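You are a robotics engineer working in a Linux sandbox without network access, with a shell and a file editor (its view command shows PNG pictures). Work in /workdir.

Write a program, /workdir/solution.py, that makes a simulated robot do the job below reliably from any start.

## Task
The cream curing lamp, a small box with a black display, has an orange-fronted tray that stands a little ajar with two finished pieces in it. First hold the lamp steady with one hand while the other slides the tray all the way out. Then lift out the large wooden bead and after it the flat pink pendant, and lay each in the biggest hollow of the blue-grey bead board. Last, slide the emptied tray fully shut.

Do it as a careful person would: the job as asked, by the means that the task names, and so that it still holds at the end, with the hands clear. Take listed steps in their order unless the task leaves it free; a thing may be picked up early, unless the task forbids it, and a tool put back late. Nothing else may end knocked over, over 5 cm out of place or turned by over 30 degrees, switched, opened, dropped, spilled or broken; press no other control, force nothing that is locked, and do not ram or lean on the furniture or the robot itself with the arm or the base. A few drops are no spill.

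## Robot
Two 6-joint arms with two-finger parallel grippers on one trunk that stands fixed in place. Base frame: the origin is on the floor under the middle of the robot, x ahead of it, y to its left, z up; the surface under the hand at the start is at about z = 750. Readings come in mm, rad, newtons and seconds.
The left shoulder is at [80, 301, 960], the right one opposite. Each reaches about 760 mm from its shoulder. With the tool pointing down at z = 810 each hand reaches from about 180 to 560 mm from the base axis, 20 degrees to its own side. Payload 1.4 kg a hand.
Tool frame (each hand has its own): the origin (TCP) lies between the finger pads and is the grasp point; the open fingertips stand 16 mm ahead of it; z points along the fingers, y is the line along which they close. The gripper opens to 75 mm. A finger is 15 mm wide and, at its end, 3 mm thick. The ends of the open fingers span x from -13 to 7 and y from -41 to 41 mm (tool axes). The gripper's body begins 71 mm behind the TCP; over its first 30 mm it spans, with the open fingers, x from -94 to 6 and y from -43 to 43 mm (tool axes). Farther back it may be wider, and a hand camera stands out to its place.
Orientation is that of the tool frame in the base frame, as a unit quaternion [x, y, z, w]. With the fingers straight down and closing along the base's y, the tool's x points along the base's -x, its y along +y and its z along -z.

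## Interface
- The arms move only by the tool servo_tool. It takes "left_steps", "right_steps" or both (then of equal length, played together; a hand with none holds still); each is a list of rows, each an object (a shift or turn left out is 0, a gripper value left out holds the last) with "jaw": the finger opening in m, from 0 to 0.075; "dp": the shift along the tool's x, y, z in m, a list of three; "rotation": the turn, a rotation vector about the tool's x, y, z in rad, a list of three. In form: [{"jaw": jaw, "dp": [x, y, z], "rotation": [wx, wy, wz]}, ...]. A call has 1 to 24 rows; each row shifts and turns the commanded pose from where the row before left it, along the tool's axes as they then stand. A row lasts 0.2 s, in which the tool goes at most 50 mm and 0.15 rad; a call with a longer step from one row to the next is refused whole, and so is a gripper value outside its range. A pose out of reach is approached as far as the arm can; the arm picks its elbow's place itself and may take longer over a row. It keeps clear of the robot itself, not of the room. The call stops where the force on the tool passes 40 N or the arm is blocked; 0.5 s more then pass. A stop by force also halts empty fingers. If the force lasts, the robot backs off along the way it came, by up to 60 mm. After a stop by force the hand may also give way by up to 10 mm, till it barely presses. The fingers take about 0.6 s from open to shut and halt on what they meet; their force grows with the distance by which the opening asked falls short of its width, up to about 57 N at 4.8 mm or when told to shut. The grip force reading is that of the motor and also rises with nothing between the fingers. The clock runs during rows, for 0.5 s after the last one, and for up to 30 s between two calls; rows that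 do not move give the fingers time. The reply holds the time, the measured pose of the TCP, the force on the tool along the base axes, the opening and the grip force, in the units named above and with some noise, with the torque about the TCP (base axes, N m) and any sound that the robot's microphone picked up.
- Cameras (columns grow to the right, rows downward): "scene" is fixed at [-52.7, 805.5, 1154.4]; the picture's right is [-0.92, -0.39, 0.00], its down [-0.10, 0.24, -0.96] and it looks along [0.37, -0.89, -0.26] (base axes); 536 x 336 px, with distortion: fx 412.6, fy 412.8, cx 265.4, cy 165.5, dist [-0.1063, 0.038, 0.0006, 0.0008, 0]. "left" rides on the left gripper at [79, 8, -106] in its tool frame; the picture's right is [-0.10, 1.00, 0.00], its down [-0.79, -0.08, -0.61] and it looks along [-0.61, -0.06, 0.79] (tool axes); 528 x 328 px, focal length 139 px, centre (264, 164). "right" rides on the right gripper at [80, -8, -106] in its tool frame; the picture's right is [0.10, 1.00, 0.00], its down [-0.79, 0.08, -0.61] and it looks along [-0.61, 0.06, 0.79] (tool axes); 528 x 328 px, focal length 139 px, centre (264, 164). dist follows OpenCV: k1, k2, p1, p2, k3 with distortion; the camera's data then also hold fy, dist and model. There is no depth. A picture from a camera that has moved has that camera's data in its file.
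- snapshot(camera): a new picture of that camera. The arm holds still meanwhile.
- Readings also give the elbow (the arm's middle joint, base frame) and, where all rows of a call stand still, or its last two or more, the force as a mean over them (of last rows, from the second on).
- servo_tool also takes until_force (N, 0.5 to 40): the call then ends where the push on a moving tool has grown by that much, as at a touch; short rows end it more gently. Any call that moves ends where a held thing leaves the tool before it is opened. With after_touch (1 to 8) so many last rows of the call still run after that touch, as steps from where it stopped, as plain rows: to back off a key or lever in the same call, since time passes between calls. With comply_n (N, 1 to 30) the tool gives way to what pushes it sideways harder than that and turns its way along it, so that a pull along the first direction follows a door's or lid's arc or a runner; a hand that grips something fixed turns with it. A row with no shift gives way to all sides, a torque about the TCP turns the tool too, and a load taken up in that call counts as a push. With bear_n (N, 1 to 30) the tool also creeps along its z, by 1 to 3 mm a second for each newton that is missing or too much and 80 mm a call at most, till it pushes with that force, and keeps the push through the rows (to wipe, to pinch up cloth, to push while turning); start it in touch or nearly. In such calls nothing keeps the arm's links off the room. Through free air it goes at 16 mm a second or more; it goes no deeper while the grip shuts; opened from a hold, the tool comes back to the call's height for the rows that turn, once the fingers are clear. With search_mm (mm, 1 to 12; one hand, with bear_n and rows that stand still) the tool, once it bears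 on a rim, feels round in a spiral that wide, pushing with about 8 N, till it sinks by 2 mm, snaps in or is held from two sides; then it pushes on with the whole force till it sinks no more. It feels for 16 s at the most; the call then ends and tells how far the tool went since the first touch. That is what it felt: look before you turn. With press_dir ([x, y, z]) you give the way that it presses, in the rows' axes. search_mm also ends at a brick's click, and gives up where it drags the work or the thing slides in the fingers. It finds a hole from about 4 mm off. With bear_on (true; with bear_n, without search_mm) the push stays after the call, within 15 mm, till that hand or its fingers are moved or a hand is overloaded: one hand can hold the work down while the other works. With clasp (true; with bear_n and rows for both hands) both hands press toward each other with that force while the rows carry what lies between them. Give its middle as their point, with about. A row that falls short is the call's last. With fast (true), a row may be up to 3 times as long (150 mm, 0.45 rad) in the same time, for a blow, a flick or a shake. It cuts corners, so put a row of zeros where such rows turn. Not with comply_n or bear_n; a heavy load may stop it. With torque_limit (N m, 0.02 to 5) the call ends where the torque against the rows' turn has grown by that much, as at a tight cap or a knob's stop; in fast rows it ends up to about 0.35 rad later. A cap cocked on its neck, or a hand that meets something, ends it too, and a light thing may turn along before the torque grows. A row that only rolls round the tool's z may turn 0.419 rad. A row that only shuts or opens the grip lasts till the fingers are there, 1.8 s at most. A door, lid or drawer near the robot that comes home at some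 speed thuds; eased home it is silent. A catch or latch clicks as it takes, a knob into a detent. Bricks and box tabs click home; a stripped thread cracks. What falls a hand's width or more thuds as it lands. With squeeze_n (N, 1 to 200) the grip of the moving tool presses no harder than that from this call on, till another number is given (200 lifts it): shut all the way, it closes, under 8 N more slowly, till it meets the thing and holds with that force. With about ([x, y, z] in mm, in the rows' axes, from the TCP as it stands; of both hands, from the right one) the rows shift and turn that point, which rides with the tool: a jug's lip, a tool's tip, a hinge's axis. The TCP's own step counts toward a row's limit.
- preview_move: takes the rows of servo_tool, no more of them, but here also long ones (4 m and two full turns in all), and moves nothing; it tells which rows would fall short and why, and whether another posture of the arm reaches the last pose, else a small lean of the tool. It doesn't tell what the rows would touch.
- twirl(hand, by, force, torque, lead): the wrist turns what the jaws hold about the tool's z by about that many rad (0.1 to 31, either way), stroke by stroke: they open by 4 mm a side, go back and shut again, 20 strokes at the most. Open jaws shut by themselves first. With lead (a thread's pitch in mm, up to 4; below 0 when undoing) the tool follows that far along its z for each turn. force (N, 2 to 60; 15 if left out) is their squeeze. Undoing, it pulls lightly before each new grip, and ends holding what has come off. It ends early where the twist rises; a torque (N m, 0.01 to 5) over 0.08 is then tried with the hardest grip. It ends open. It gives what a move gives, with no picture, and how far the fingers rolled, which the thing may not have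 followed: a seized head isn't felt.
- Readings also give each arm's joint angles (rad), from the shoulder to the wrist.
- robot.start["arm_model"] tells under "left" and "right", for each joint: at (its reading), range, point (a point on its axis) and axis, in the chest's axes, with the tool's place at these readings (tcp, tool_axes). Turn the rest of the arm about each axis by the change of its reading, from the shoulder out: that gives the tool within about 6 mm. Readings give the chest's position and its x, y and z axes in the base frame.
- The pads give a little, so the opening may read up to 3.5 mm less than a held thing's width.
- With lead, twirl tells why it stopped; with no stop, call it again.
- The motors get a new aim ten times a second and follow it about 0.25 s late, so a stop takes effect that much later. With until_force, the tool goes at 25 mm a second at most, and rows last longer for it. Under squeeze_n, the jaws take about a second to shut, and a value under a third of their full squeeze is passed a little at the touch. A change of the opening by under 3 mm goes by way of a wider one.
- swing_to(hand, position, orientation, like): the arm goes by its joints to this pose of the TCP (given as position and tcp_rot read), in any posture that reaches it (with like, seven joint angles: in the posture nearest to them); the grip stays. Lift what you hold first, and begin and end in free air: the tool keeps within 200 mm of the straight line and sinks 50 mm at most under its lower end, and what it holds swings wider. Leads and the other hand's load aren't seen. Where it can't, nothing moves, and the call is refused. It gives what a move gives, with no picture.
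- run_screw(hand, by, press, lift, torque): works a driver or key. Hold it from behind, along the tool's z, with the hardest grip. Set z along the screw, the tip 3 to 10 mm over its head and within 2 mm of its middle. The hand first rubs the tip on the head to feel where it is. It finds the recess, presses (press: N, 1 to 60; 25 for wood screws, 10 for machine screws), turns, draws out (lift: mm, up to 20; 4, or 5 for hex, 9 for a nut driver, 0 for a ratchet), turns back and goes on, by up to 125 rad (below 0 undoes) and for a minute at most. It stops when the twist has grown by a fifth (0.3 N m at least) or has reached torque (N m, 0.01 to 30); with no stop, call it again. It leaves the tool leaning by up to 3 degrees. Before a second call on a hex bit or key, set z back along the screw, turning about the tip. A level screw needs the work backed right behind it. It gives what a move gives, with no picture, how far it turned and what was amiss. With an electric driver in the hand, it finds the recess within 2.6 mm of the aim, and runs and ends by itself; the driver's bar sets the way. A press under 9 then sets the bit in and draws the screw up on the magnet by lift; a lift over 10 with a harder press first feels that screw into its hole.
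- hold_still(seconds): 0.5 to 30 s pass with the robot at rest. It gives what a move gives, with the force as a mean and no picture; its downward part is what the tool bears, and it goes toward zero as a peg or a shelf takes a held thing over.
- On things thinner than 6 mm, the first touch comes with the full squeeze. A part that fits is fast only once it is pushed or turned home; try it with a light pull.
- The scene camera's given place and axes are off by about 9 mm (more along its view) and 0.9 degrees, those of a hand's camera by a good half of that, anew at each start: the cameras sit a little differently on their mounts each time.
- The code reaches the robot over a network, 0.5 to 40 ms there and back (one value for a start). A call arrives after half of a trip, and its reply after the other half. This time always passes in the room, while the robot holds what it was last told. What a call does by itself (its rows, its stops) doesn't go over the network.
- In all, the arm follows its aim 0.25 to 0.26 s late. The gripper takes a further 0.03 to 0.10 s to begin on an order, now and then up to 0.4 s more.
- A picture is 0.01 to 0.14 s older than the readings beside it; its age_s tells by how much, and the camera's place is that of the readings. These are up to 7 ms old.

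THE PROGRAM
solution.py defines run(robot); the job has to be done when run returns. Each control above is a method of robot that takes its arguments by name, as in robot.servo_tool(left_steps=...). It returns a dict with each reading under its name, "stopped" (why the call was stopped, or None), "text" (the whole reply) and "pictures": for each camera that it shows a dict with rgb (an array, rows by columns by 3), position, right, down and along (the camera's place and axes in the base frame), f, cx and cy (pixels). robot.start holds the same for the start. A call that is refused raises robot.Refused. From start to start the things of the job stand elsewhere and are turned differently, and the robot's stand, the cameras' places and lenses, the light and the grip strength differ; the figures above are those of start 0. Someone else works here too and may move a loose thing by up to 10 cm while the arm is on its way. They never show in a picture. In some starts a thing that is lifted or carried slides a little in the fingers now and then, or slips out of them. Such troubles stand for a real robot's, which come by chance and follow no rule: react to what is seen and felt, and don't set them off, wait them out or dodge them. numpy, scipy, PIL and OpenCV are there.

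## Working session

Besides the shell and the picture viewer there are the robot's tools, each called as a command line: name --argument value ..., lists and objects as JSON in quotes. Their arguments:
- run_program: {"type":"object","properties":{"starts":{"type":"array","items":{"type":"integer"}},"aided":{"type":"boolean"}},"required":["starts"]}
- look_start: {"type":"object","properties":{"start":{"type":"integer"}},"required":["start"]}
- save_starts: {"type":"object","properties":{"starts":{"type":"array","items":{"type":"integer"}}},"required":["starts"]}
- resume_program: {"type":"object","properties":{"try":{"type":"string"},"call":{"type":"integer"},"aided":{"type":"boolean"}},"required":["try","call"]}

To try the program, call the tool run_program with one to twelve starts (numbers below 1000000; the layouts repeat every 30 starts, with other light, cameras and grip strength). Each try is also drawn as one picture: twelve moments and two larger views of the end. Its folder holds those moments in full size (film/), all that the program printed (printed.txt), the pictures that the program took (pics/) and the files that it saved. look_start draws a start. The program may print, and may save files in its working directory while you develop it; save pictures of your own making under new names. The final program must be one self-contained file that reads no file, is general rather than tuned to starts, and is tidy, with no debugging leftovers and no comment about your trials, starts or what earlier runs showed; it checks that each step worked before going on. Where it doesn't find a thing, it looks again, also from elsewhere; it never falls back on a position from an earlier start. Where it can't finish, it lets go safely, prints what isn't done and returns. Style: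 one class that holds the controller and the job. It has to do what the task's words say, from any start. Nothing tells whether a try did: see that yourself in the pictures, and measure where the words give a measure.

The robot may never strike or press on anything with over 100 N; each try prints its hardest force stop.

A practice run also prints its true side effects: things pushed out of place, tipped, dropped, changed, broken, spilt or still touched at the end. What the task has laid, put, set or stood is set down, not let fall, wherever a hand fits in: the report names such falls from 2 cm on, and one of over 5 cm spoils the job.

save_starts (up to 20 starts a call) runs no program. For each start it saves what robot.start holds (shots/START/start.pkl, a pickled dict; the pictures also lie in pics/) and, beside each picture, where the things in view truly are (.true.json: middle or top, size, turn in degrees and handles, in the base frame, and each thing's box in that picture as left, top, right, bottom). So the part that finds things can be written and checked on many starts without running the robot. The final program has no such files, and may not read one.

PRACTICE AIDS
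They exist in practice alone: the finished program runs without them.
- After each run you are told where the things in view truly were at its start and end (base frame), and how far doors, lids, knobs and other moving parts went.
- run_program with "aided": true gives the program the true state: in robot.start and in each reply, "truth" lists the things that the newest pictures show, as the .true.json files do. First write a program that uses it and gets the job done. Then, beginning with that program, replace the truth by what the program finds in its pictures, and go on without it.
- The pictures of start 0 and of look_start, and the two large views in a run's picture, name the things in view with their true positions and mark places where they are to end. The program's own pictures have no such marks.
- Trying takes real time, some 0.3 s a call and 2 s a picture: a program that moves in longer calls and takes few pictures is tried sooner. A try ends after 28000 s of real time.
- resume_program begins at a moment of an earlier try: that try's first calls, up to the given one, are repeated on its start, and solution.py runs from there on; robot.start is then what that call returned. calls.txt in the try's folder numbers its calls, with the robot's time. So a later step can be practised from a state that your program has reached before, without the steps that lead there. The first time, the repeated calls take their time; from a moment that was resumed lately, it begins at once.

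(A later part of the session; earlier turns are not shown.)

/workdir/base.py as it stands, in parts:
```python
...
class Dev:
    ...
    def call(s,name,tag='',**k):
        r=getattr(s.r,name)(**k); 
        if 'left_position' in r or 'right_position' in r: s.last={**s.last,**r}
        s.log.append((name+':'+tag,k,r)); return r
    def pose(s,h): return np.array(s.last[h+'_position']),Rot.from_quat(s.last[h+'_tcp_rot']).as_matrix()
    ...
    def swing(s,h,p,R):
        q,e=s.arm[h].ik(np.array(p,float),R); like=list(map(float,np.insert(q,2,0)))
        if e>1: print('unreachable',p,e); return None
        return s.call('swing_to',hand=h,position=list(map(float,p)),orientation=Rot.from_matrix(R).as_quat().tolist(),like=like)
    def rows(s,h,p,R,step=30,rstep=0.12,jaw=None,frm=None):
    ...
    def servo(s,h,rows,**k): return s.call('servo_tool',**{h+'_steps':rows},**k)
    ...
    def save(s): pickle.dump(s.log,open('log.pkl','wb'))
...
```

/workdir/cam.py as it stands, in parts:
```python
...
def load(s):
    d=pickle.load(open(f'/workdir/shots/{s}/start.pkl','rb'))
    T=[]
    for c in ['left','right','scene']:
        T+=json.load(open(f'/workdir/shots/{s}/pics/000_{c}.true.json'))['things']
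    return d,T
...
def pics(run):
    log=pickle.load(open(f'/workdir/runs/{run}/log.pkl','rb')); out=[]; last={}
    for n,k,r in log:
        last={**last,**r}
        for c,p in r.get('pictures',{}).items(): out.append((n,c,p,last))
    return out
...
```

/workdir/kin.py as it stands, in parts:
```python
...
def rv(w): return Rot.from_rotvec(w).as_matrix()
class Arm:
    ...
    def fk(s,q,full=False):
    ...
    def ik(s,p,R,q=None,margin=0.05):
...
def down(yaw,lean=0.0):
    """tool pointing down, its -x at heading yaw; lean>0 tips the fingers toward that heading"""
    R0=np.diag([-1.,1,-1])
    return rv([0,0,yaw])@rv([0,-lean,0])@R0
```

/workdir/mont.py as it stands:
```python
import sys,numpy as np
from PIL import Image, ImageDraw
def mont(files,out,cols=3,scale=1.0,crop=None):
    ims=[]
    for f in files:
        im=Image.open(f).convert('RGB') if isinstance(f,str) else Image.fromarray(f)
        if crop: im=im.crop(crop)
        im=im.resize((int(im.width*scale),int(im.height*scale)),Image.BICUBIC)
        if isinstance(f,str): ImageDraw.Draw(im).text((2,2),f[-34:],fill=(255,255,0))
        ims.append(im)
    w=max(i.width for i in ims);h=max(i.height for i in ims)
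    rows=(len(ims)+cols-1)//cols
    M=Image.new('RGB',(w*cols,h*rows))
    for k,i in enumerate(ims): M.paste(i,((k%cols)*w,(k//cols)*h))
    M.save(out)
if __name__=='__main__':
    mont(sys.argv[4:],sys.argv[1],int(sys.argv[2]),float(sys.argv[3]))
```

View /tmp/m.png

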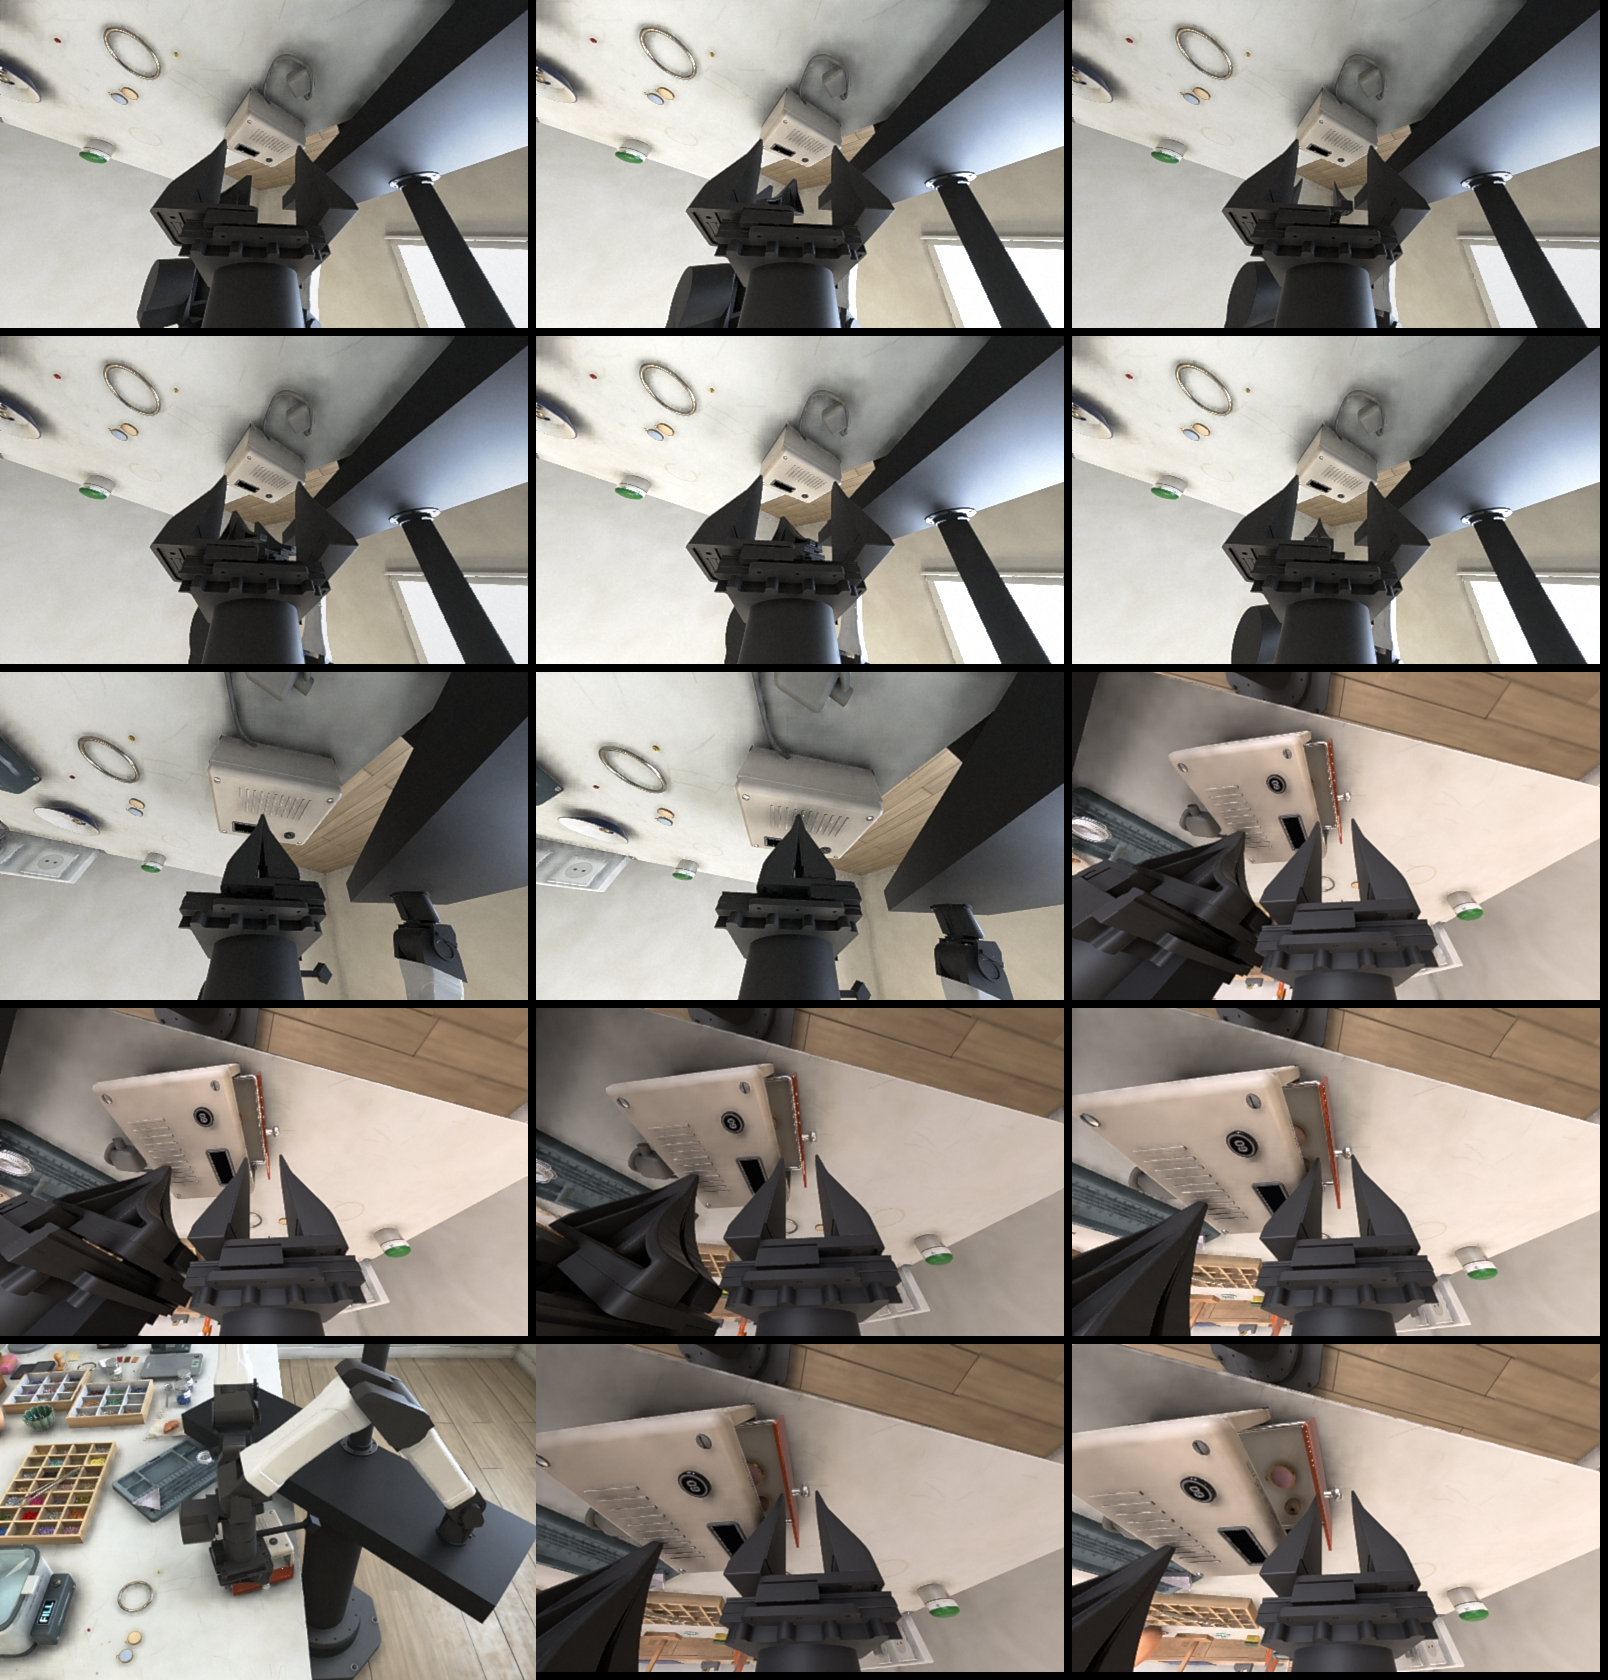

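```bash
cd /workdir && cat > e5.py <<'E'
def run(robot):
    D=Dev(robot)
    try: go(D)
    finally: D.save()
def go(D):
    np.set_printoptions(suppress=True,precision=2,linewidth=200)
    rng=np.random.default_rng(0); out=[]
    for h,p,R in [('left',[330,200,900],down(0)),('left',[480,200,900],down(1.0,0.2)),('right',[600,-200,880],down(0.2,0.45)),('right',[420,0,890],down(0.0,0.25))]:
        A=D.arm[h]; p=np.array(p,float); D.swing(h,p,R); cp,cR=p.copy(),R.copy()
        qm=lambda:np.array(D.last[h+'_joint angles'])[A.idx]
        for leg in range(7):
            tgt=p+(rng.normal(size=3)*[4,4,4] if leg%3 else rng.normal(size=3)*[10,10,0]+[0,0,-25 if leg%2==0 else 20])
            for it in range(4):
                q=qm(); qc=A.ik(cp,cR,q)[0]; lag=qc-q; p0,R0=D.pose(h)
                qg=A.ik(tgt,R,q)[0]; r=np.hypot(p0[0]-60,p0[1]-A.pt[0][1])
                d=np.radians([.22,.15+r/900,.1+r/1200,.22,.3,.28])
                n=int(np.ceil(np.linalg.norm(tgt-p0)/10)); rows=[]; qp=q
                for k in range(1,n+1):
                    qk=q+(qg-q)*k/n
                    lag=np.clip(lag+4*(qk-qp),np.minimum(-d,lag),np.maximum(d,lag)); qp=qk
                    np_,nR=A.fk(qk+lag)
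                    rows.append({'dp':(cR.T@(np_-cp)/1000).tolist(),'rotation':Rot.from_matrix(cR.T@nR).as_rotvec().tolist()}); cp,cR=np_,nR
                D.servo(h,rows); e=D.pose(h)[0]-tgt
                out.append((h,q,qc,qk+lag,qm(),qg))
                print(h,leg,it,'e',e,'eq',np.degrees(qm()-qg),'lag',np.degrees(qk+lag-qm()),'F',D.last[h+'_contact_force'])
                if np.linalg.norm(e)<.5: break
        D.call('hold_still',seconds=2); print('still',D.pose(h)[0]-tgt)
        D.swing(h,[260,330 if h=='left' else -330,980],down(0))
    pickle.dump(out,open('fr.pkl','wb'))
E
cat kin.py base.py e5.py > solution.py
```

```text
(no output)
```

run_program --starts '[2]' --aided true

```text
start 2: the program ran to its end; ended at 106 s after 117 calls; force stops 0; side effects: none; picture: runs/008_start2/film.png
truly, at the start (base frame, mm): uv resin lamp middle [336.0, 67.0, 790.0], turned -148.0 degrees; uv lamp tray middle [314.0, 102.0, 768.0], slid to 20.0 (shut 0.0, open 95.0); large wooden bead middle [332.0, 114.0, 771.0], turned -148.0 degrees; near bead board big well top [518.0, -226.0, 754.0], turned -162.0 degrees; resin pendant middle [304.0, 90.0, 766.0], turned -148.0 degrees; uv lamp start key middle [286.0, 71.0, 829.0], slid to -0.0 (shut 0.0, open 2.0); uv resin lamp plug middle [412.0, -35.0, 771.0], turned -79.0 degrees; uv resin lamp cord middle [417.0, -22.0, 775.0]; clear elastic spool middle [405.0, -196.0, 770.0], turned -163.0 degrees; near bead board middle [504.0, -183.0, 757.0], turned -162.0 degrees; metal bangle middle [575.0, 210.0, 753.0], turned -90.0 degrees; resin pendant middle [563.0, 304.0, 752.0], turned -60.0 degrees; white triangle scoop middle [581.0, -114.0, 770.0], turned 44.0 degrees; resin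 pendant middle [573.0, 339.0, 752.0], turned -85.0 degrees
truly, at the end (base frame, mm): uv resin lamp middle [336.0, 67.0, 790.0], turned -148.0 degrees; uv lamp tray middle [314.0, 102.0, 768.0], slid to 20.0 (shut 0.0, open 95.0); near bead board big well top [518.0, -226.0, 754.0], turned -162.0 degrees; resin pendant middle [304.0, 90.0, 766.0], turned -148.0 degrees; clear elastic spool middle [405.0, -196.0, 770.0], turned -163.0 degrees; uv lamp start key middle [286.0, 71.0, 829.0], slid to -0.0 (shut 0.0, open 2.0); near bead board middle [504.0, -183.0, 757.0], turned -162.0 degrees; resin pendant middle [563.0, 304.0, 752.0], turned -60.0 degrees; hair claw jaw middle [576.0, -376.0, 767.0], turned to -0.0 degrees (shut 0.0, open 38.0); resin pendant middle [573.0, 339.0, 752.0], turned -85.0 degrees; uv resin lamp plug middle [412.0, -35.0, 771.0], turned -79.0 degrees; lid middle [555.0, -525.0, 815.0], turned -90.0 degrees; orange segment hair claw middle [577.0, -373.0, 757.0], turned -90.0 degrees; cotton drawstring pouch middle [585.0, -383.0, 752.0], its own corners [[524.0, -336.0, 756.0], [526.0, -434.0, 756.0], [637.0, -434.0, 750.0], [642.0, -345.0, 752.0]], 100% lying open; uv resin lamp cord middle [417.0, -22.0, 775.0]; metal bangle middle [575.0, 210.0, 753.0], turned -90.0 degrees
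truly, parts that move: uv lamp tray slides from 0 (shut) to 95 (open) mm: 20 at the start, 20 to 20 on the way, 20 at the end; uv lamp start key slides from 0 (shut) to 2 (open) mm: -0 at the start, -0 to -0 on the way, -0 at the end; cleaner start key slides from 0 (shut) to 2 (open) mm: -0 at the start, -0 to -0 on the way, -0 at the end; cleaner lid turns from 0 (shut) to 102 (open) degrees: -0 at the start, -0 to -0 on the way, -0 at the end; hair claw jaw turns from 0 (shut) to 38 (open) degrees: -0 at the start, -0 to -0 on the way, -0 at the end; tweezer arm turns from 0 (shut) to 8 (open) degrees: -0 at the start, -0 to -0 on the way, -0 at the end
.54  0.39 -0.02  0.07  0.38] F [1.7, 2.3, 1.5]
right 2 0 e [-0.09 -1.81 -2.53] eq [-0.11  0.4  -0.17  0.31  0.19 -0.01] lag [ 0.33 -1.08  0.67 -0.53  0.11  0.39] F [6.0, 5.1, 1.8]
right 2 1 e [-0.59  0.59  0.07] eq [ 0.   -0.41  0.59 -0.51 -0.1   0.11] lag [ 0.33 -0.67  0.06 -0.01 -0.2   0.28] F [9.4, 6.0, 0.2]
right 2 2 e [-1.19 -0.31 -1.23] eq [ 0.12 -0.28  0.73 -0.37 -0.04 -0.06] lag [ 0.2   0.94 -1.22  0.59  0.22 -0.08] F [-5.1, -4.9, -0.4]
right 2 3 e [ 2.01 -0.71  0.87] eq [-0.17  0.24 -0.64  0.44  0.07 -0.06] lag [-0.05  0.68 -0.52  0.12  0.23  0.24] F [-7.9, -7.2, -1.9]
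right 3 0 e [0.76 0.38 0.5 ] eq [-0.05 -0.18  0.2  -0.24 -0.04  0.27] lag [-0.17  0.84 -0.7   0.46 -0.26 -0.55] F [-7.2, -5.4, -1.4]
right 3 1 e [-0.14  0.18  0.  ] eq [ 0.06  0.03 -0.04 -0.04 -0.04 -0.13] lag [-0.03  0.79 -0.6   0.47 -0.06 -0.41] F [-6.0, -4.6, -2.0]
right 4 0 e [-1.12 -0.75 -1.24] eq [ 0.04 -0.07  0.37 -0.01  0.18  0.08] lag [ 0.18 -0.6   0.12 -0.21  0.12  0.2 ] F [5.9, 5.4, 1.6]
right 4 1 e [0.18 0.45 0.56] eq [ 0.04  0.04 -0.08  0.04  0.06 -0.03] lag [-0.01 -0.35 -0.41 -0.16 -0.36 -0.09] F [-5.9, -6.3, -2.3]
right 4 2 e [ 0.58 -0.05  0.96] eq [-0.02 -0.08 -0.07  0.03  0.06 -0.03] lag [-0.14 -0.41 -0.06 -0.25 -0.43  0.07] F [-0.2, -0.4, -1.4]
right 4 3 e [-0.42  0.95 -0.74] eq [ 0.04  0.03  0.22 -0.26 -0.22 -0.03] lag [-0.1  -0.13 -0.    0.01 -0.2   0.24] F [-5.4, -6.1, -1.4]
right 5 0 e [ 0.6  -0.91  0.85] eq [-0.18 -0.41  0.58 -0.43 -0.21 -0.31] lag [ 0.4   1.08 -1.07  0.65  0.51  0.59] F [-5.6, -5.1, -1.7]
right 5 1 e [-0.6   0.69 -0.25] eq [ 0.22  0.17 -0.35  0.38  0.19  0.32] lag [ 0.18  0.91 -0.72  0.27  0.33  0.26] F [-4.5, -4.2, -0.3]
right 5 2 e [-0.1  -0.91 -3.45] eq [-0.13  0.15  0.5  -0.34 -0.22 -0.02] lag [-0.09  0.15 -0.    0.12 -0.08 -0.26] F [-4.8, -3.4, -0.9]
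right 5 3 e [-0.8   0.19 -1.35] eq [ 0.22  0.16 -0.05  0.08  0.19 -0.19] lag [ 0.   -0.67 -0.44  0.14  0.11  0.02] F [-5.9, -6.2, -3.4]
right 6 0 e [-0.87 -1.42 -2.4 ] eq [ 0.01  0.12  0.38 -0.03  0.07 -0.01] lag [-0.23 -0.81  0.12 -0.19 -0.37 -0.27] F [5.8, 6.2, 0.7]
right 6 1 e [ 0.53 -0.32 -0.1 ] eq [-0.11  0.11 -0.23  0.18 -0.22 -0.01] lag [-0.11 -0.92 -0.25 -0.19 -0.15 -0.23] F [-2.0, -0.7, -3.1]
right 6 2 e [-0.67  0.68  0.  ] eq [ 0.18 -0.36  0.58 -0.51  0.19 -0.01] lag [ 0.04 -0.57 -0.1   0.29  0.11 -0.18] F [6.4, 4.3, 0.2]
right 6 3 e [-0.87 -1.52 -0.6 ] eq [-0.11 -0.29  0.56 -0.09 -0.1  -0.12] lag [-0.11  0.95 -1.04  0.38 -0.2  -0.02] F [-4.2, -2.9, -0.9]
still [-0.77 -1.52 -0.6 ]
```

```bash
cd /workdir && head -75 runs/008_start2/printed.txt | cut -c1-170; grep still runs/008_start2/printed.txt
```

```text
left 0 0 e [-0.46  1.02 -1.  ] eq [-0.09  0.04  0.28 -0.13  0.13  0.08] lag [-0.13  0.43  0.08 -0.09 -0.43 -0.34] F [-0.8, -0.4, 2.3]
left 0 1 e [-1.26 -0.88 -0.4 ] eq [ 0.08  0.04  0.17 -0.01 -0.21 -0.21] lag [ 0.14  0.2  -0.51  0.23 -0.22 -0.13] F [-1.5, 2.0, -0.1]
left 0 2 e [-0.16  1.42  0.  ] eq [-0.09 -0.07  0.06  0.1   0.19 -0.09] lag [-0.12  0.1  -0.56  0.13  0.11  0.37] F [-0.8, 1.3, -0.6]
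left 0 3 e [ 0.54 -0.98  0.2 ] eq [ 0.08  0.04 -0.06 -0.13 -0.1   0.08] lag [ 0.14  0.34 -0.5  -0.09 -0.2   0.29] F [0.6, 0.2, -1.3]
left 1 0 e [ 0.78 -0.06 -0.55] eq [-0.1   0.32 -0.14 -0.03 -0.1  -0.1 ] lag [ 0.32 -0.79 -0.35  0.25  0.29  0.39] F [1.0, 0.5, -1.5]
left 1 1 e [-0.32 -0.96  1.85] eq [ 0.31 -0.2  -0.14  0.26  0.19  0.24] lag [ 0.01 -0.6   0.36 -0.01  0.11  0.15] F [2.2, -0.2, -1.2]
left 1 2 e [0.28 0.04 1.55] eq [-0.1  -0.2  -0.14  0.14 -0.1  -0.1 ] lag [-0.12  0.41  0.5  -0.36 -0.2  -0.18] F [-0.8, -0.5, 1.2]
left 1 3 e [-0.72 -0.26 -1.25] eq [ 0.25 -0.09  0.37 -0.26  0.3   0.01] lag [-0.03  0.56  0.13 -0.1  -0.11  0.21] F [-2.1, 0.8, 1.0]
left 2 0 e [-1.52  0.81 -0.29] eq [-0.08 -0.08  0.24  0.1  -0.1  -0.25] lag [-0.14  0.64 -0.58 -0.32 -0.2  -0.03] F [-4.8, 0.2, -0.2]
left 2 1 e [ 0.28 -0.09 -0.29] eq [ 0.04  0.03  0.07 -0.07  0.02  0.03] lag [ 0.11  0.6  -0.64 -0.25  0.17  0.25] F [-1.4, 1.0, -1.0]
left 3 0 e [ 1.05 -0.37  0.1 ] eq [ 0.03  0.08 -0.12 -0.16  0.02 -0.09] lag [ 0.19 -0.55 -0.52  0.38  0.09  0.37] F [4.3, -1.1, -1.5]
left 3 1 e [ 0.15 -0.37  0.7 ] eq [ 0.03 -0.04  0.    0.07 -0.1   0.08] lag [ 0.04 -0.52 -0.06  0.31  0.12  0.28] F [1.6, -0.7, 0.5]
left 3 2 e [0.75 0.73 0.6 ] eq [ 0.03 -0.04  0.    0.07  0.19  0.08] lag [-0.12 -0.31 -0.07 -0.03  0.11 -0.13] F [-0.5, 0.4, -1.2]
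left 3 3 e [0.55 0.73 0.2 ] eq [-0.2  -0.04  0.   -0.05 -0.1   0.02] lag [-0.02 -0.1  -0.08 -0.17 -0.2  -0.3 ] F [-2.1, 0.2, -0.5]
left 4 0 e [0.3  0.48 0.28] eq [-0.01 -0.12  0.11 -0.07  0.13  0.09] lag [-0.21  0.58  0.22 -0.15  0.07 -0.4 ] F [2.4, 0.2, 1.9]
left 4 1 e [-0.7   0.68 -0.22] eq [-0.07  0.05  0.11  0.04 -0.1  -0.31] lag [-0.07  0.53 -0.32  0.09 -0.2  -0.09] F [-1.2, 1.6, 0.7]
left 4 2 e [ 0.2  -0.32 -0.22] eq [-0.01  0.28 -0.18  0.1  -0.1  -0.19] lag [ 0.23  0.06 -0.16 -0.18  0.29  0.47] F [-3.4, 1.4, -0.5]
left 5 0 e [-0.17  1.18 -0.63] eq [-0.17  0.17  0.08  0.12  0.13  0.23] lag [-0.05  0.29 -0.42  0.1   0.17  0.24] F [-6.6, 0.7, -1.5]
left 5 1 e [ 0.13 -0.52 -0.23] eq [ 0.06  0.05  0.03 -0.05 -0.1   0.06] lag [ 0.16 -0.44 -0.44 -0.17 -0.2  -0.34] F [2.6, -1.6, -1.7]
left 5 2 e [ 0.33  0.88 -0.23] eq [-0.05  0.05  0.03 -0.05  0.13 -0.17] lag [-0.03 -0.52 -0.46  0.09  0.07 -0.16] F [0.8, -0.7, -1.1]
left 5 3 e [ 0.23 -1.02  0.47] eq [ 0.12 -0.12  0.03 -0.05 -0.1  -0.06] lag [ 0.06 -0.41 -0.48  0.27 -0.2   0.34] F [1.2, 0.7, -1.9]
left 6 0 e [0.68 0.67 0.5 ] eq [-0.12 -0.06 -0.01  0.03  0.02 -0.18] lag [-0.1   0.52  0.34 -0.25  0.18 -0.1 ] F [-0.1, 0.0, 2.6]
left 6 1 e [ 0.38 -0.03  0.2 ] eq [-0.   -0.06  0.11 -0.08  0.02 -0.12] lag [ 0.22  0.57  0.24 -0.16  0.1   0.4 ] F [-0.3, 0.2, 0.9]
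still [ 0.18 -0.03  0.1 ]
left 0 0 e [ 2.34 -1.25  0.3 ] eq [ 0.13  0.27 -0.61 -0.06 -0.14 -0.13] lag [ 0.09  0.65 -0.45 -0.16  0.44  0.41] F [-6.8, 1.8, -0.8]
left 0 1 e [-0.46  1.45 -1.6 ] eq [-0.1   0.2   0.1   0.1   0.15  0.1 ] lag [-0.12 -0.61  0.37  0.03  0.29  0.31] F [7.2, -1.6, -0.3]
left 0 2 e [ 0.74 -1.25 -1.  ] eq [ 0.01 -0.02  0.33 -0.47 -0.25 -0.02] lag [ 0.21 -0.62 -0.34  0.25 -0.05 -0.06] F [-1.3, 1.1, -0.5]
left 0 3 e [-0.76  0.35 -0.4 ] eq [ 0.01 -0.02  0.09  0.11  0.15 -0.02] lag [ 0.13 -0.56 -0.56  0.13  0.15  0.02] F [-2.8, 1.0, -1.5]
left 1 0 e [-1.01  0.22 -2.93] eq [-0.06  0.52 -0.16  0.33 -0.1   0.2 ] lag [-0.16 -1.17  0.63 -0.11 -0.2  -0.48] F [7.0, -2.2, -0.7]
left 1 1 e [-0.81 -0.18  0.87] eq [ 0.11 -0.17  0.14  0.03  0.19 -0.09] lag [-0.01 -1.    0.5  -0.25 -0.01 -0.39] F [1.4, 0.1, -0.4]
left 1 2 e [-0.11  0.52  1.17] eq [-0.06 -0.17  0.07  0.04 -0.1  -0.09] lag [-0.16 -0.16 -0.11 -0.29 -0.2   0.04] F [-8.1, 0.7, -3.2]
left 1 3 e [ 2.49 -0.98  1.67] eq [ 0.11 -0.11 -0.27 -0.19  0.08  0.43] lag [-0.01  0.61 -0.14 -0.1   0.1  -0.15] F [3.3, -0.5, 0.7]
left 2 0 e [-1.21 -0.87 -1.88] eq [ 0.25  0.1   0.38 -0.11  0.04 -0.01] lag [-0.03 -0.73  0.08  0.2  -0.11  0.12] F [3.6, -0.3, 0.5]
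left 2 1 e [ 0.79 -0.17  2.82] eq [ 0.02  0.1  -0.71  0.59 -0.13  0.11] lag [-0.24 -0.84  0.26 -0.37 -0.15  0.03] F [3.4, -2.2, -1.7]
left 2 2 e [1.39 1.23 1.62] eq [-0.09  0.09 -0.41  0.28  0.16 -0.01] lag [-0.15 -0.93  0.86 -0.64  0.14 -0.27] F [4.1, -1.2, 0.7]
left 2 3 e [-0.91 -0.97 -1.48] eq [ 0.14  0.09  0.39 -0.23 -0.13 -0.07] lag [ 0.08 -1.01  0.46 -0.4  -0.17 -0.17] F [5.5, -1.4, 0.9]
left 3 0 e [ 0.6  -0.11  2.5 ] eq [ 0.09 -0.33 -0.07  0.04  0.26 -0.  ] lag [ 0.13 -0.68 -0.39  0.18  0.04  0.28] F [6.7, -0.5, -1.3]
left 3 1 e [1.6  0.49 1.1 ] eq [-0.08 -0.21  0.05 -0.36 -0.03  0.05] lag [-0.13  0.83 -0.16  0.37 -0.27  0.23] F [2.3, -0.4, 1.6]
left 3 2 e [-1.1  -0.11 -1.7 ] eq [ 0.09  0.47 -0.36  0.56 -0.03 -0.  ] lag [ 0.11  0.34  0.03 -0.19 -0.12  0.01] F [-4.8, 1.8, -0.4]
left 3 3 e [-0.3   1.09 -2.  ] eq [-0.08  0.01  0.47 -0.37 -0.03 -0.12] lag [-0.14 -0.62 -0.01  0.15  0.04  0.14] F [4.8, -1.2, -0.7]
left 4 0 e [ 0.34  0.64 -0.02] eq [-0.04  0.1  -0.26  0.28  0.02  0.11] lag [-0.18  0.52 -0.19 -0.5  -0.07 -0.39] F [-7.4, 1.9, -1.3]
left 4 1 e [1.34 0.04 0.18] eq [ 0.02  0.1  -0.13 -0.13  0.02 -0.06] lag [-0.03  0.04  0.59 -0.38 -0.17 -0.32] F [1.1, -1.0, 1.2]
left 4 2 e [-1.86  0.14 -2.02] eq [ 0.02  0.1   0.32 -0.07  0.02 -0.06] lag [-0.11 -0.45  0.26  0.2  -0.27 -0.01] F [1.5, -1.3, 0.5]
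left 4 3 e [0.54 0.04 2.18] eq [-0.04 -0.01 -0.49  0.45 -0.09  0.22] lag [-0.13 -0.62  0.03 -0.23 -0.21  0.02] F [6.0, -1.5, -0.3]
left 5 0 e [-0.98  0.32 -2.24] eq [ 0.05  0.13  0.31 -0.22  0.17  0.03] lag [ 0.17 -0.77  0.16 -0.01  0.09  0.25] F [6.2, -1.3, 0.7]
left 5 1 e [-0.28 -0.38  1.16] eq [ 0.05 -0.14  0.06  0.03 -0.23  0.02] lag [-0.09 -0.63 -0.52  0.19 -0.07  0.13] F [-4.8, 1.0, -1.3]
left 5 2 e [0.72 1.22 1.96] eq [-0.06 -0.14 -0.11  0.03  0.17 -0.09] lag [-0.16  0.07 -0.41  0.04  0.13  0.12] F [3.0, -1.0, 0.1]
left 5 3 e [ 1.82 -0.88  0.26] eq [ 0.05  0.03 -0.11 -0.26 -0.12  0.02] lag [ 0.05  0.6   0.13  0.19 -0.18  0.26] F [2.3, -0.5, 2.0]
left 6 0 e [-0.43 -0.01  0.9 ] eq [ 0.12 -0.09  0.02  0.06  0.22 -0.21] lag [ 0.1   0.72 -0.48 -0.28  0.08  0.49] F [-5.0, 2.0, -1.9]
left 6 1 e [ 0.97  0.69 -0.1 ] eq [-0.17  0.19 -0.3   0.04 -0.07  0.25] lag [-0.05  0.52 -0.18 -0.33 -0.23  0.24] F [-3.7, 0.7, 0.2]
left 6 2 e [ 0.47 -0.51 -0.1 ] eq [ 0.    0.07 -0.18  0.04 -0.01 -0.04] lag [ 0.22 -0.29  0.65 -0.37  0.07 -0.24] F [4.7, -1.1, 1.5]
left 6 3 e [-0.73 -0.11 -1.8 ] eq [ 0.    0.07  0.34 -0.25 -0.07 -0.15] lag [ 0.2  -0.63  0.3  -0.11  0.2   0.07] F [6.2, -1.8, 0.1]
still [-0.73 -0.11 -1.8 ]
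right 0 0 e [4.94 3.19 9.4 ] eq [ 0.17 -0.25 -1.39  0.17  0.11  0.14] lag [ 0.35  1.   -0.8   0.6   0.19  0.14] F [-0.6, -1.9, -0.5]
right 0 1 e [-2.36 -1.71 -8.9 ] eq [-0.11  0.55  0.74 -0.24 -0.01 -0.09] lag [-0.11  0.45 -0.16  0.19 -0.22 -0.19] F [10.3, 2.3, 0.5]
right 0 2 e [0.64 0.99 2.4 ] eq [ 0.12 -0.02 -0.47  0.39 -0.01 -0.09] lag [ 0.1  -0.75 -0.1  -0.17 -0.18  0.24] F [10.2, 1.5, 0.0]
right 0 3 e [-0.56 -0.81 -2.6 ] eq [-0.11 -0.03  0.54 -0.32 -0.07  0.03] lag [-0.11 -0.58  0.04  0.1  -0.08  0.25] F [10.5, 1.8, 1.1]
right 1 0 e [-2.14  0.37 -2.84] eq [ 0.08  0.02  0.43  0.15 -0.05 -0.06] lag [ 0.14 -0.8   0.14  0.07  0.35  0.34] F [10.1, 1.8, 0.7]
right 1 1 e [ 1.36 -2.03  0.66] eq [-0.21  0.    0.02 -0.12  0.06 -0.06] lag [ 0.03 -0.81 -0.57 -0.1   0.28  0.4 ] F [-9.1, -1.8, -3.5]
right 1 2 e [0.16 0.77 2.16] eq [ 0.08 -0.12 -0.31  0.28  0.06  0.17] lag [ 0.14 -0.66 -0.26 -0.06 -0.04  0.23] F [1.5, -0.2, -1.5]
right 1 3 e [-0.04 -1.33 -1.54] eq [-0.21 -0.02  0.34 -0.25 -0.34 -0.23] lag [ 0.03 -0.12  0.22  0.03  0.04 -0.05] F [1.7, 1.5, 1.9]
right 2 0 e [ 0.39 -0.86  1.17] eq [ 0.03 -0.6   0.97 -0.74  0.28  0.04] lag [-0.13  1.36 -1.52  0.96  0.02 -0.03] F [-13.9, -2.6, -2.5]
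right 2 1 e [ 0.69 -0.46 -0.13] eq [-0.08  0.01  0.09 -0.2  -0.12 -0.02] lag [-0.14  1.34 -1.6   1.16 -0.18 -0.18] F [-6.0, -0.4, -0.4]
right 2 2 e [0.29 1.44 0.57] eq [ 0.15  0.81 -1.8   1.29  0.05 -0.01] lag [ 0.05  0.46  0.22 -0.15  0.23 -0.11] F [5.2, -0.2, 0.8]
right 2 3 e [-3.11 -1.26 -6.23] eq [-0.08  0.57  0.11  0.59 -0.   -0.02] lag [-0.14 -1.34  0.45 -0.81  0.02 -0.04] F [9.8, 2.1, -0.9]
right 3 0 e [ 0.88 -0.16  3.2 ] eq [-0.08 -0.28 -0.04  0.   -0.04  0.15] lag [-0.14 -1.06  0.6  -0.81 -0.24 -0.43] F [9.4, 1.9, 1.4]
right 3 1 e [-1.12  0.34 -0.4 ] eq [ 0.04 -0.42  0.88 -0.5  -0.04 -0.08] lag [ 0.12  0.6  -0.38 -0.13 -0.03 -0.34] F [-5.2, -1.6, -0.9]
right 3 2 e [-0.12  1.04 -0.8 ] eq [ 0.1   0.11 -0.02 -0.01  0.07  0.15] lag [-0.14  0.63 -0.52  0.23  0.05 -0.16] F [-13.7, -3.3, -2.5]
right 3 3 e [ 0.18 -0.46  0.9 ] eq [-0.08  0.09 -0.37  0.36 -0.04  0.15] lag [-0.14  0.17 -0.17 -0.14 -0.21 -0.43] F [-5.1, -0.3, -2.1]
right 4 0 e [-1.45  1.42  0.48] eq [ 0.18 -0.58  0.97 -0.55 -0.06 -0.11] lag [ 0.04  1.32 -0.69  0.33  0.07 -0.31] F [-5.7, -0.5, 0.4]
right 4 1 e [ 0.05 -0.88 -4.12] eq [-0.11  0.6  -0.16  0.11  0.06  0.  ] lag [-0.11  0.72 -0.52  0.22  0.23  0.14] F [2.7, 0.0, 2.3]
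right 4 2 e [-1.05  0.72 -2.22] eq [ 0.06  0.16  0.19  0.06 -0.05  0.11] lag [ 0.16 -0.92 -0.26 -0.13  0.05  0.03] F [10.1, 1.0, 0.7]
right 4 3 e [ 1.05 -0.28  0.78] eq [ 0.    0.05 -0.11  0.07  0.06 -0.  ] lag [-0.09 -0.97 -0.45 -0.29  0.21 -0.28] F [-0.2, 0.0, -1.8]
right 5 0 e [1.12 0.94 1.95] eq [ 0.05 -0.33  0.36 -0.48 -0.09  0.08] lag [-0.27  1.08 -0.91  0.7  -0.21 -0.36] F [-9.0, -2.0, -1.4]
right 5 1 e [ 0.72 -0.56  0.65] eq [-0.06 -0.04 -0.05 -0.07  0.09 -0.15] lag [-0.21  1.12 -0.85  0.76  0.05 -0.2 ] F [-5.3, -1.4, 0.0]
still [ 0.18 -0.03  0.1 ]
still [-0.73 -0.11 -1.8 ]
still [-0.64 -1.2  -2.5 ]
still [-0.77 -1.52 -0.6 ]
```

```bash
cd /workdir && python3 - <<'E'
from cam import *
from kin import *
np.set_printoptions(suppress=True,precision=1,linewidth=200)
d,T=load(0)
for h in('left','right'):
    A=Arm(d,h); print(h,(A.pt-A.tcp)@A.R, A.pt, A.ax@A.R, np.degrees(A.rng), np.degrees(A.at),sep='\n')
print({k:v for k,v in d['pictures']['left'].items() if k!='rgb'})
names={}
for s in range(30):
    d,T=load(s)
    g=lambda n:[t for t in T if t['name']==n][0]
    L=g('uv resin lamp'); y=np.radians(L['yaw']); f=lambda a,b:np.array(L['centre'][:2])+rv([0,0,y])[:2,:2]@[a,b]
    w=np.array(g('near bead board big well')['top'][:2])
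    r=lambda p:'%3d/%3d'%(np.hypot(*(p-[60,300])),np.hypot(*(p-[60,-300])))
    print(s,L['centre'][:2],L['yaw'],'back',r(f(0,35)),'pan20',r(f(0,-82)),'pan95',r(f(0,-160)),f(0,-160).round(),'pieces',r(f(0,-116)),'well',r(w),w)
    for t in T:
        z=t.get('foot_top_z',[0,t.get('top_z',0)])[1]; c=t.get('centre',t.get('top'))
        names.setdefault(t['name'],[]).append((z,min(np.hypot(c[0]-60,c[1]-300),np.hypot(c[0]-60,c[1]+300))))
for n,v in names.items(): v=np.array(v); print(n,len(v),v[:,0].max(),v[:,1].min().round())
E
```

```text
left
[[ 223.9  -10.3   65.2]
 [ 203.6   -9.4   24.5]
 [ 208.1   -8.1 -239.5]
 [ -44.     0.5 -240.2]
 [ -83.5    1.4 -166.3]
 [ -44.     0.  -130.9]]
[[  60.2  299.9  919.2]
 [  80.2  300.4  960.1]
 [  73.5  300.2 1224. ]
 [ 325.6  307.3 1226.9]
 [ 365.7  308.4 1153.3]
 [ 326.5  307.5 1117.6]]
[[ 0. -0.  1.]
 [ 0.  1.  0.]
 [ 0.  1.  0.]
 [ 0.  1.  0.]
 [-1.  0. -0.]
 [-0. -0. -1.]]
[[-148.  173.]
 [ -88.  118.]
 [   2.  175.]
 [ -88.   88.]
 [   2.  178.]
 [-118.  118.]]
[ -1.6  -1.5 104.5  76.4  90.3  -1.9]
right
[[ 210.4 -284.3   70.8]
 [ 197.5 -269.8   29.7]
 [ 122.9 -186.5 -209.5]
 [ -44.    -0.  -240.3]
 [ -70.4   29.4 -166.3]
 [ -44.     0.  -131. ]]
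[[  60.  -300.1  919.2]
 [  73.3 -285.2  960.1]
 [ 149.7 -199.5 1197.9]
 [ 316.5  -12.5 1225.6]
 [ 342.2   16.3 1151.1]
 [ 315.6  -13.5 1116.3]]
[[ 0.  -0.  -1. ]
 [ 0.7  0.7 -0. ]
 [ 0.7  0.7 -0. ]
 [ 0.7  0.7 -0. ]
 [ 0.7 -0.7  0. ]
 [ 0.   0.   1. ]]
[[-148.  173.]
 [ -88.  118.]
 [   2.  175.]
 [ -88.   88.]
 [   2.  178.]
 [-118.  118.]]
[48.3 25.7 71.7 83.3 90.  48.2]
{'position': array([ 203.1,  316.9, 1091.8]), 'right': array([0.1, 1. , 0. ]), 'down': array([ 0.8, -0.1,  0.6]), 'along': array([ 0.6, -0.1, -0.8]), 'f': 139.4, 'cx': 264.0, 'cy': 164.0, 'age_s': 0.046}
0 [414.0, 198.0] -105.0 back 403/624 pan20 286/587 pan95 208/575 [259. 239.] pieces 252/580 well 668/546 [ 577. -124.]
1 [409.0, 104.0] 88.0 back 369/512 pan20 474/588 pan95 547/646 [569.  98.] pieces 506/613 well 582/412 [ 441. -141.]
2 [336.0, 67.0] -148.0 back 394/447 pan20 284/494 pan95 214/537 [251. 203.] pieces 253/512 well 697/463 [ 518. -226.]
3 [364.0, 181.0] -177.0 back 342/540 pan20 301/637 pan95 298/705 [356. 341.] pieces 297/667 well 599/562 [557. -36.]
4 [346.0, -50.0] -147.0 back 486/376 pan20 370/399 pan95 293/432 [259.  84.] pieces 336/412 well 654/214 [ 274. -318.]
5 [391.0, -95.0] 119.0 back 509/354 pan20 537/471 pan95 567/549 [531. -17.] pieces 549/505 well 760/224 [ 236. -440.]
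6 [383.0, 171.0] -4.0 back 338/601 pan20 380/502 pan95 424/440 [372.  11.] pieces 398/474 well 531/447 [443. -68.]
7 [556.0, 127.0] -127.0 back 558/662 pan20 447/642 pan95 376/639 [428. 223.] pieces 416/639 well 711/574 [ 614. -147.]
8 [358.0, 205.0] 9.0 back 298/613 pan20 357/525 pan95 410/474 [383.  47.] pieces 379/502 well 584/450 [ 471. -116.]
9 [294.0, 137.0] -5.0 back 269/528 pan20 333/421 pan95 390/354 [280. -22.] pieces 357/391 well 553/426 [ 439. -104.]
10 [416.0, -58.0] -123.0 back 539/445 pan20 425/405 pan95 350/396 [282.  29.] pieces 392/400 well 738/257 [ 298. -399.]
11 [300.0, 155.0] -13.0 back 271/548 pan20 315/435 pan95 363/362 [264.  -1.] pieces 335/403 well 587/497 [507. -82.]
12 [586.0, 96.0] -151.0 back 591/654 pan20 503/674 pan95 452/698 [508. 236.] pieces 480/684 well 720/521 [ 573. -206.]
13 [386.0, 127.0] 141.0 back 363/502 pan20 393/619 pan95 429/697 [487. 251.] pieces 407/653 well 720/505 [ 559. -220.]
14 [535.0, 115.0] -59.0 back 531/665 pan20 464/550 pan95 430/474 [398.  33.] pieces 448/516 well 735/585 [ 630. -165.]
15 [288.0, 51.0] 173.0 back 361/387 pan20 291/493 pan95 263/566 [307. 210.] pieces 276/525 well 631/411 [ 457. -191.]
16 [569.0, 121.0] -87.0 back 572/688 pan20 464/596 pan95 396/540 [409. 113.] pieces 434/571 well 694/403 [ 462. -266.]
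17 [300.0, 28.0] 134.0 back 365/371 pan20 368/487 pan95 389/564 [415. 139.] pieces 375/521 well 675/536 [ 572. -141.]
18 [570.0, 94.0] -77.0 back 579/676 pan20 485/570 pan95 428/503 [414.  58.] pieces 459/541 well 593/372 [ 412. -178.]
19 [534.0, 114.0] -89.0 back 541/656 pan20 434/569 pan95 366/517 [374. 111.] pieces 404/545 well 611/420 [ 458. -164.]
20 [330.0, -59.0] 159.0 back 468/331 pan20 411/436 pan95 388/509 [387.  90.] pieces 399/468 well 663/247 [ 307. -316.]
21 [392.0, -23.0] -11.0 back 444/460 pan20 512/372 pan95 566/324 [ 361. -180.] pieces 535/350 well 745/592 [ 638. -171.]
22 [277.0, -31.0] 123.0 back 397/312 pan20 404/424 pan95 427/500 [411.  56.] pieces 412/457 well 687/496 [ 544. -188.]
23 [273.0, -35.0] 118.0 back 395/308 pan20 411/416 pan95 439/491 [414.  40.] pieces 422/448 well 683/170 [ 218. -365.]
24 [312.0, 141.0] -179.0 back 318/478 pan20 262/579 pan95 249/650 [309. 301.] pieces 253/610 well 530/355 [ 372. -129.]
25 [520.0, 123.0] -118.0 back 527/637 pan20 411/602 pan95 334/591 [379. 198.] pieces 377/596 well 733/545 [ 596. -200.]
26 [323.0, 236.0] -3.0 back 266/629 pan20 297/522 pan95 338/454 [315.  76.] pieces 313/492 well 529/471 [459. -48.]
27 [322.0, -11.0] 153.0 back 421/356 pan20 382/469 pan95 374/546 [395. 132.] pieces 376/502 well 727/234 [ 274. -395.]
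28 [551.0, 69.0] -111.0 back 577/633 pan20 460/574 pan95 383/546 [402. 126.] pieces 427/561 well 633/419 [ 464. -188.]
29 [345.0, 155.0] 10.0 back 300/563 pan20 374/479 pan95 435/431 [373.  -3.] pieces 400/457 well 594/479 [ 497. -103.]
uv resin lamp 90 838.0 271.0
uv lamp tray 90 0.0 277.0
large wooden bead 84 778.0 261.0
near bead board big well 90 0.0 171.0
resin pendant 177 770.0 266.0
uv lamp start key 84 0.0 248.0
uv resin lamp plug 69 807.0 202.0
uv resin lamp cord 69 808.0 216.0
white triangle scoop 75 776.0 125.0
near bead board 87 765.0 167.0
clear elastic spool 90 774.0 119.0
metal bangle 63 757.0 417.0
dial 3 0.0 653.0
kitchen timer 3 784.0 653.0
cleaner start key 15 0.0 567.0
pouch drawstring 36 755.0 284.0
long steel tweezers 12 785.0 510.0
cleaner lid 3 0.0 689.0
hair claw jaw 57 0.0 246.0
orange segment hair claw 51 764.0 309.0
lid 36 821.0 212.0
jar of blue pony beads 21 818.0 247.0
cotton drawstring pouch 45 759.0 312.0
jar of lilac round beads 3 818.0 212.0
tweezer arm 3 0.0 515.0
pine bead tray 3 777.0 505.0
finger ring 3 764.0 636.0
```

```bash
cd /workdir && python3 - <<'E'
from cam import *
from mont import mont
mont([p['rgb'] for n,c,p,r in pics('007_start12')[3:7]]+[load(s)[0]['pictures']['scene']['rgb'] for s in (3,0)],'/tmp/m.png',3,1.1)
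E
```

```text
(no output)
```

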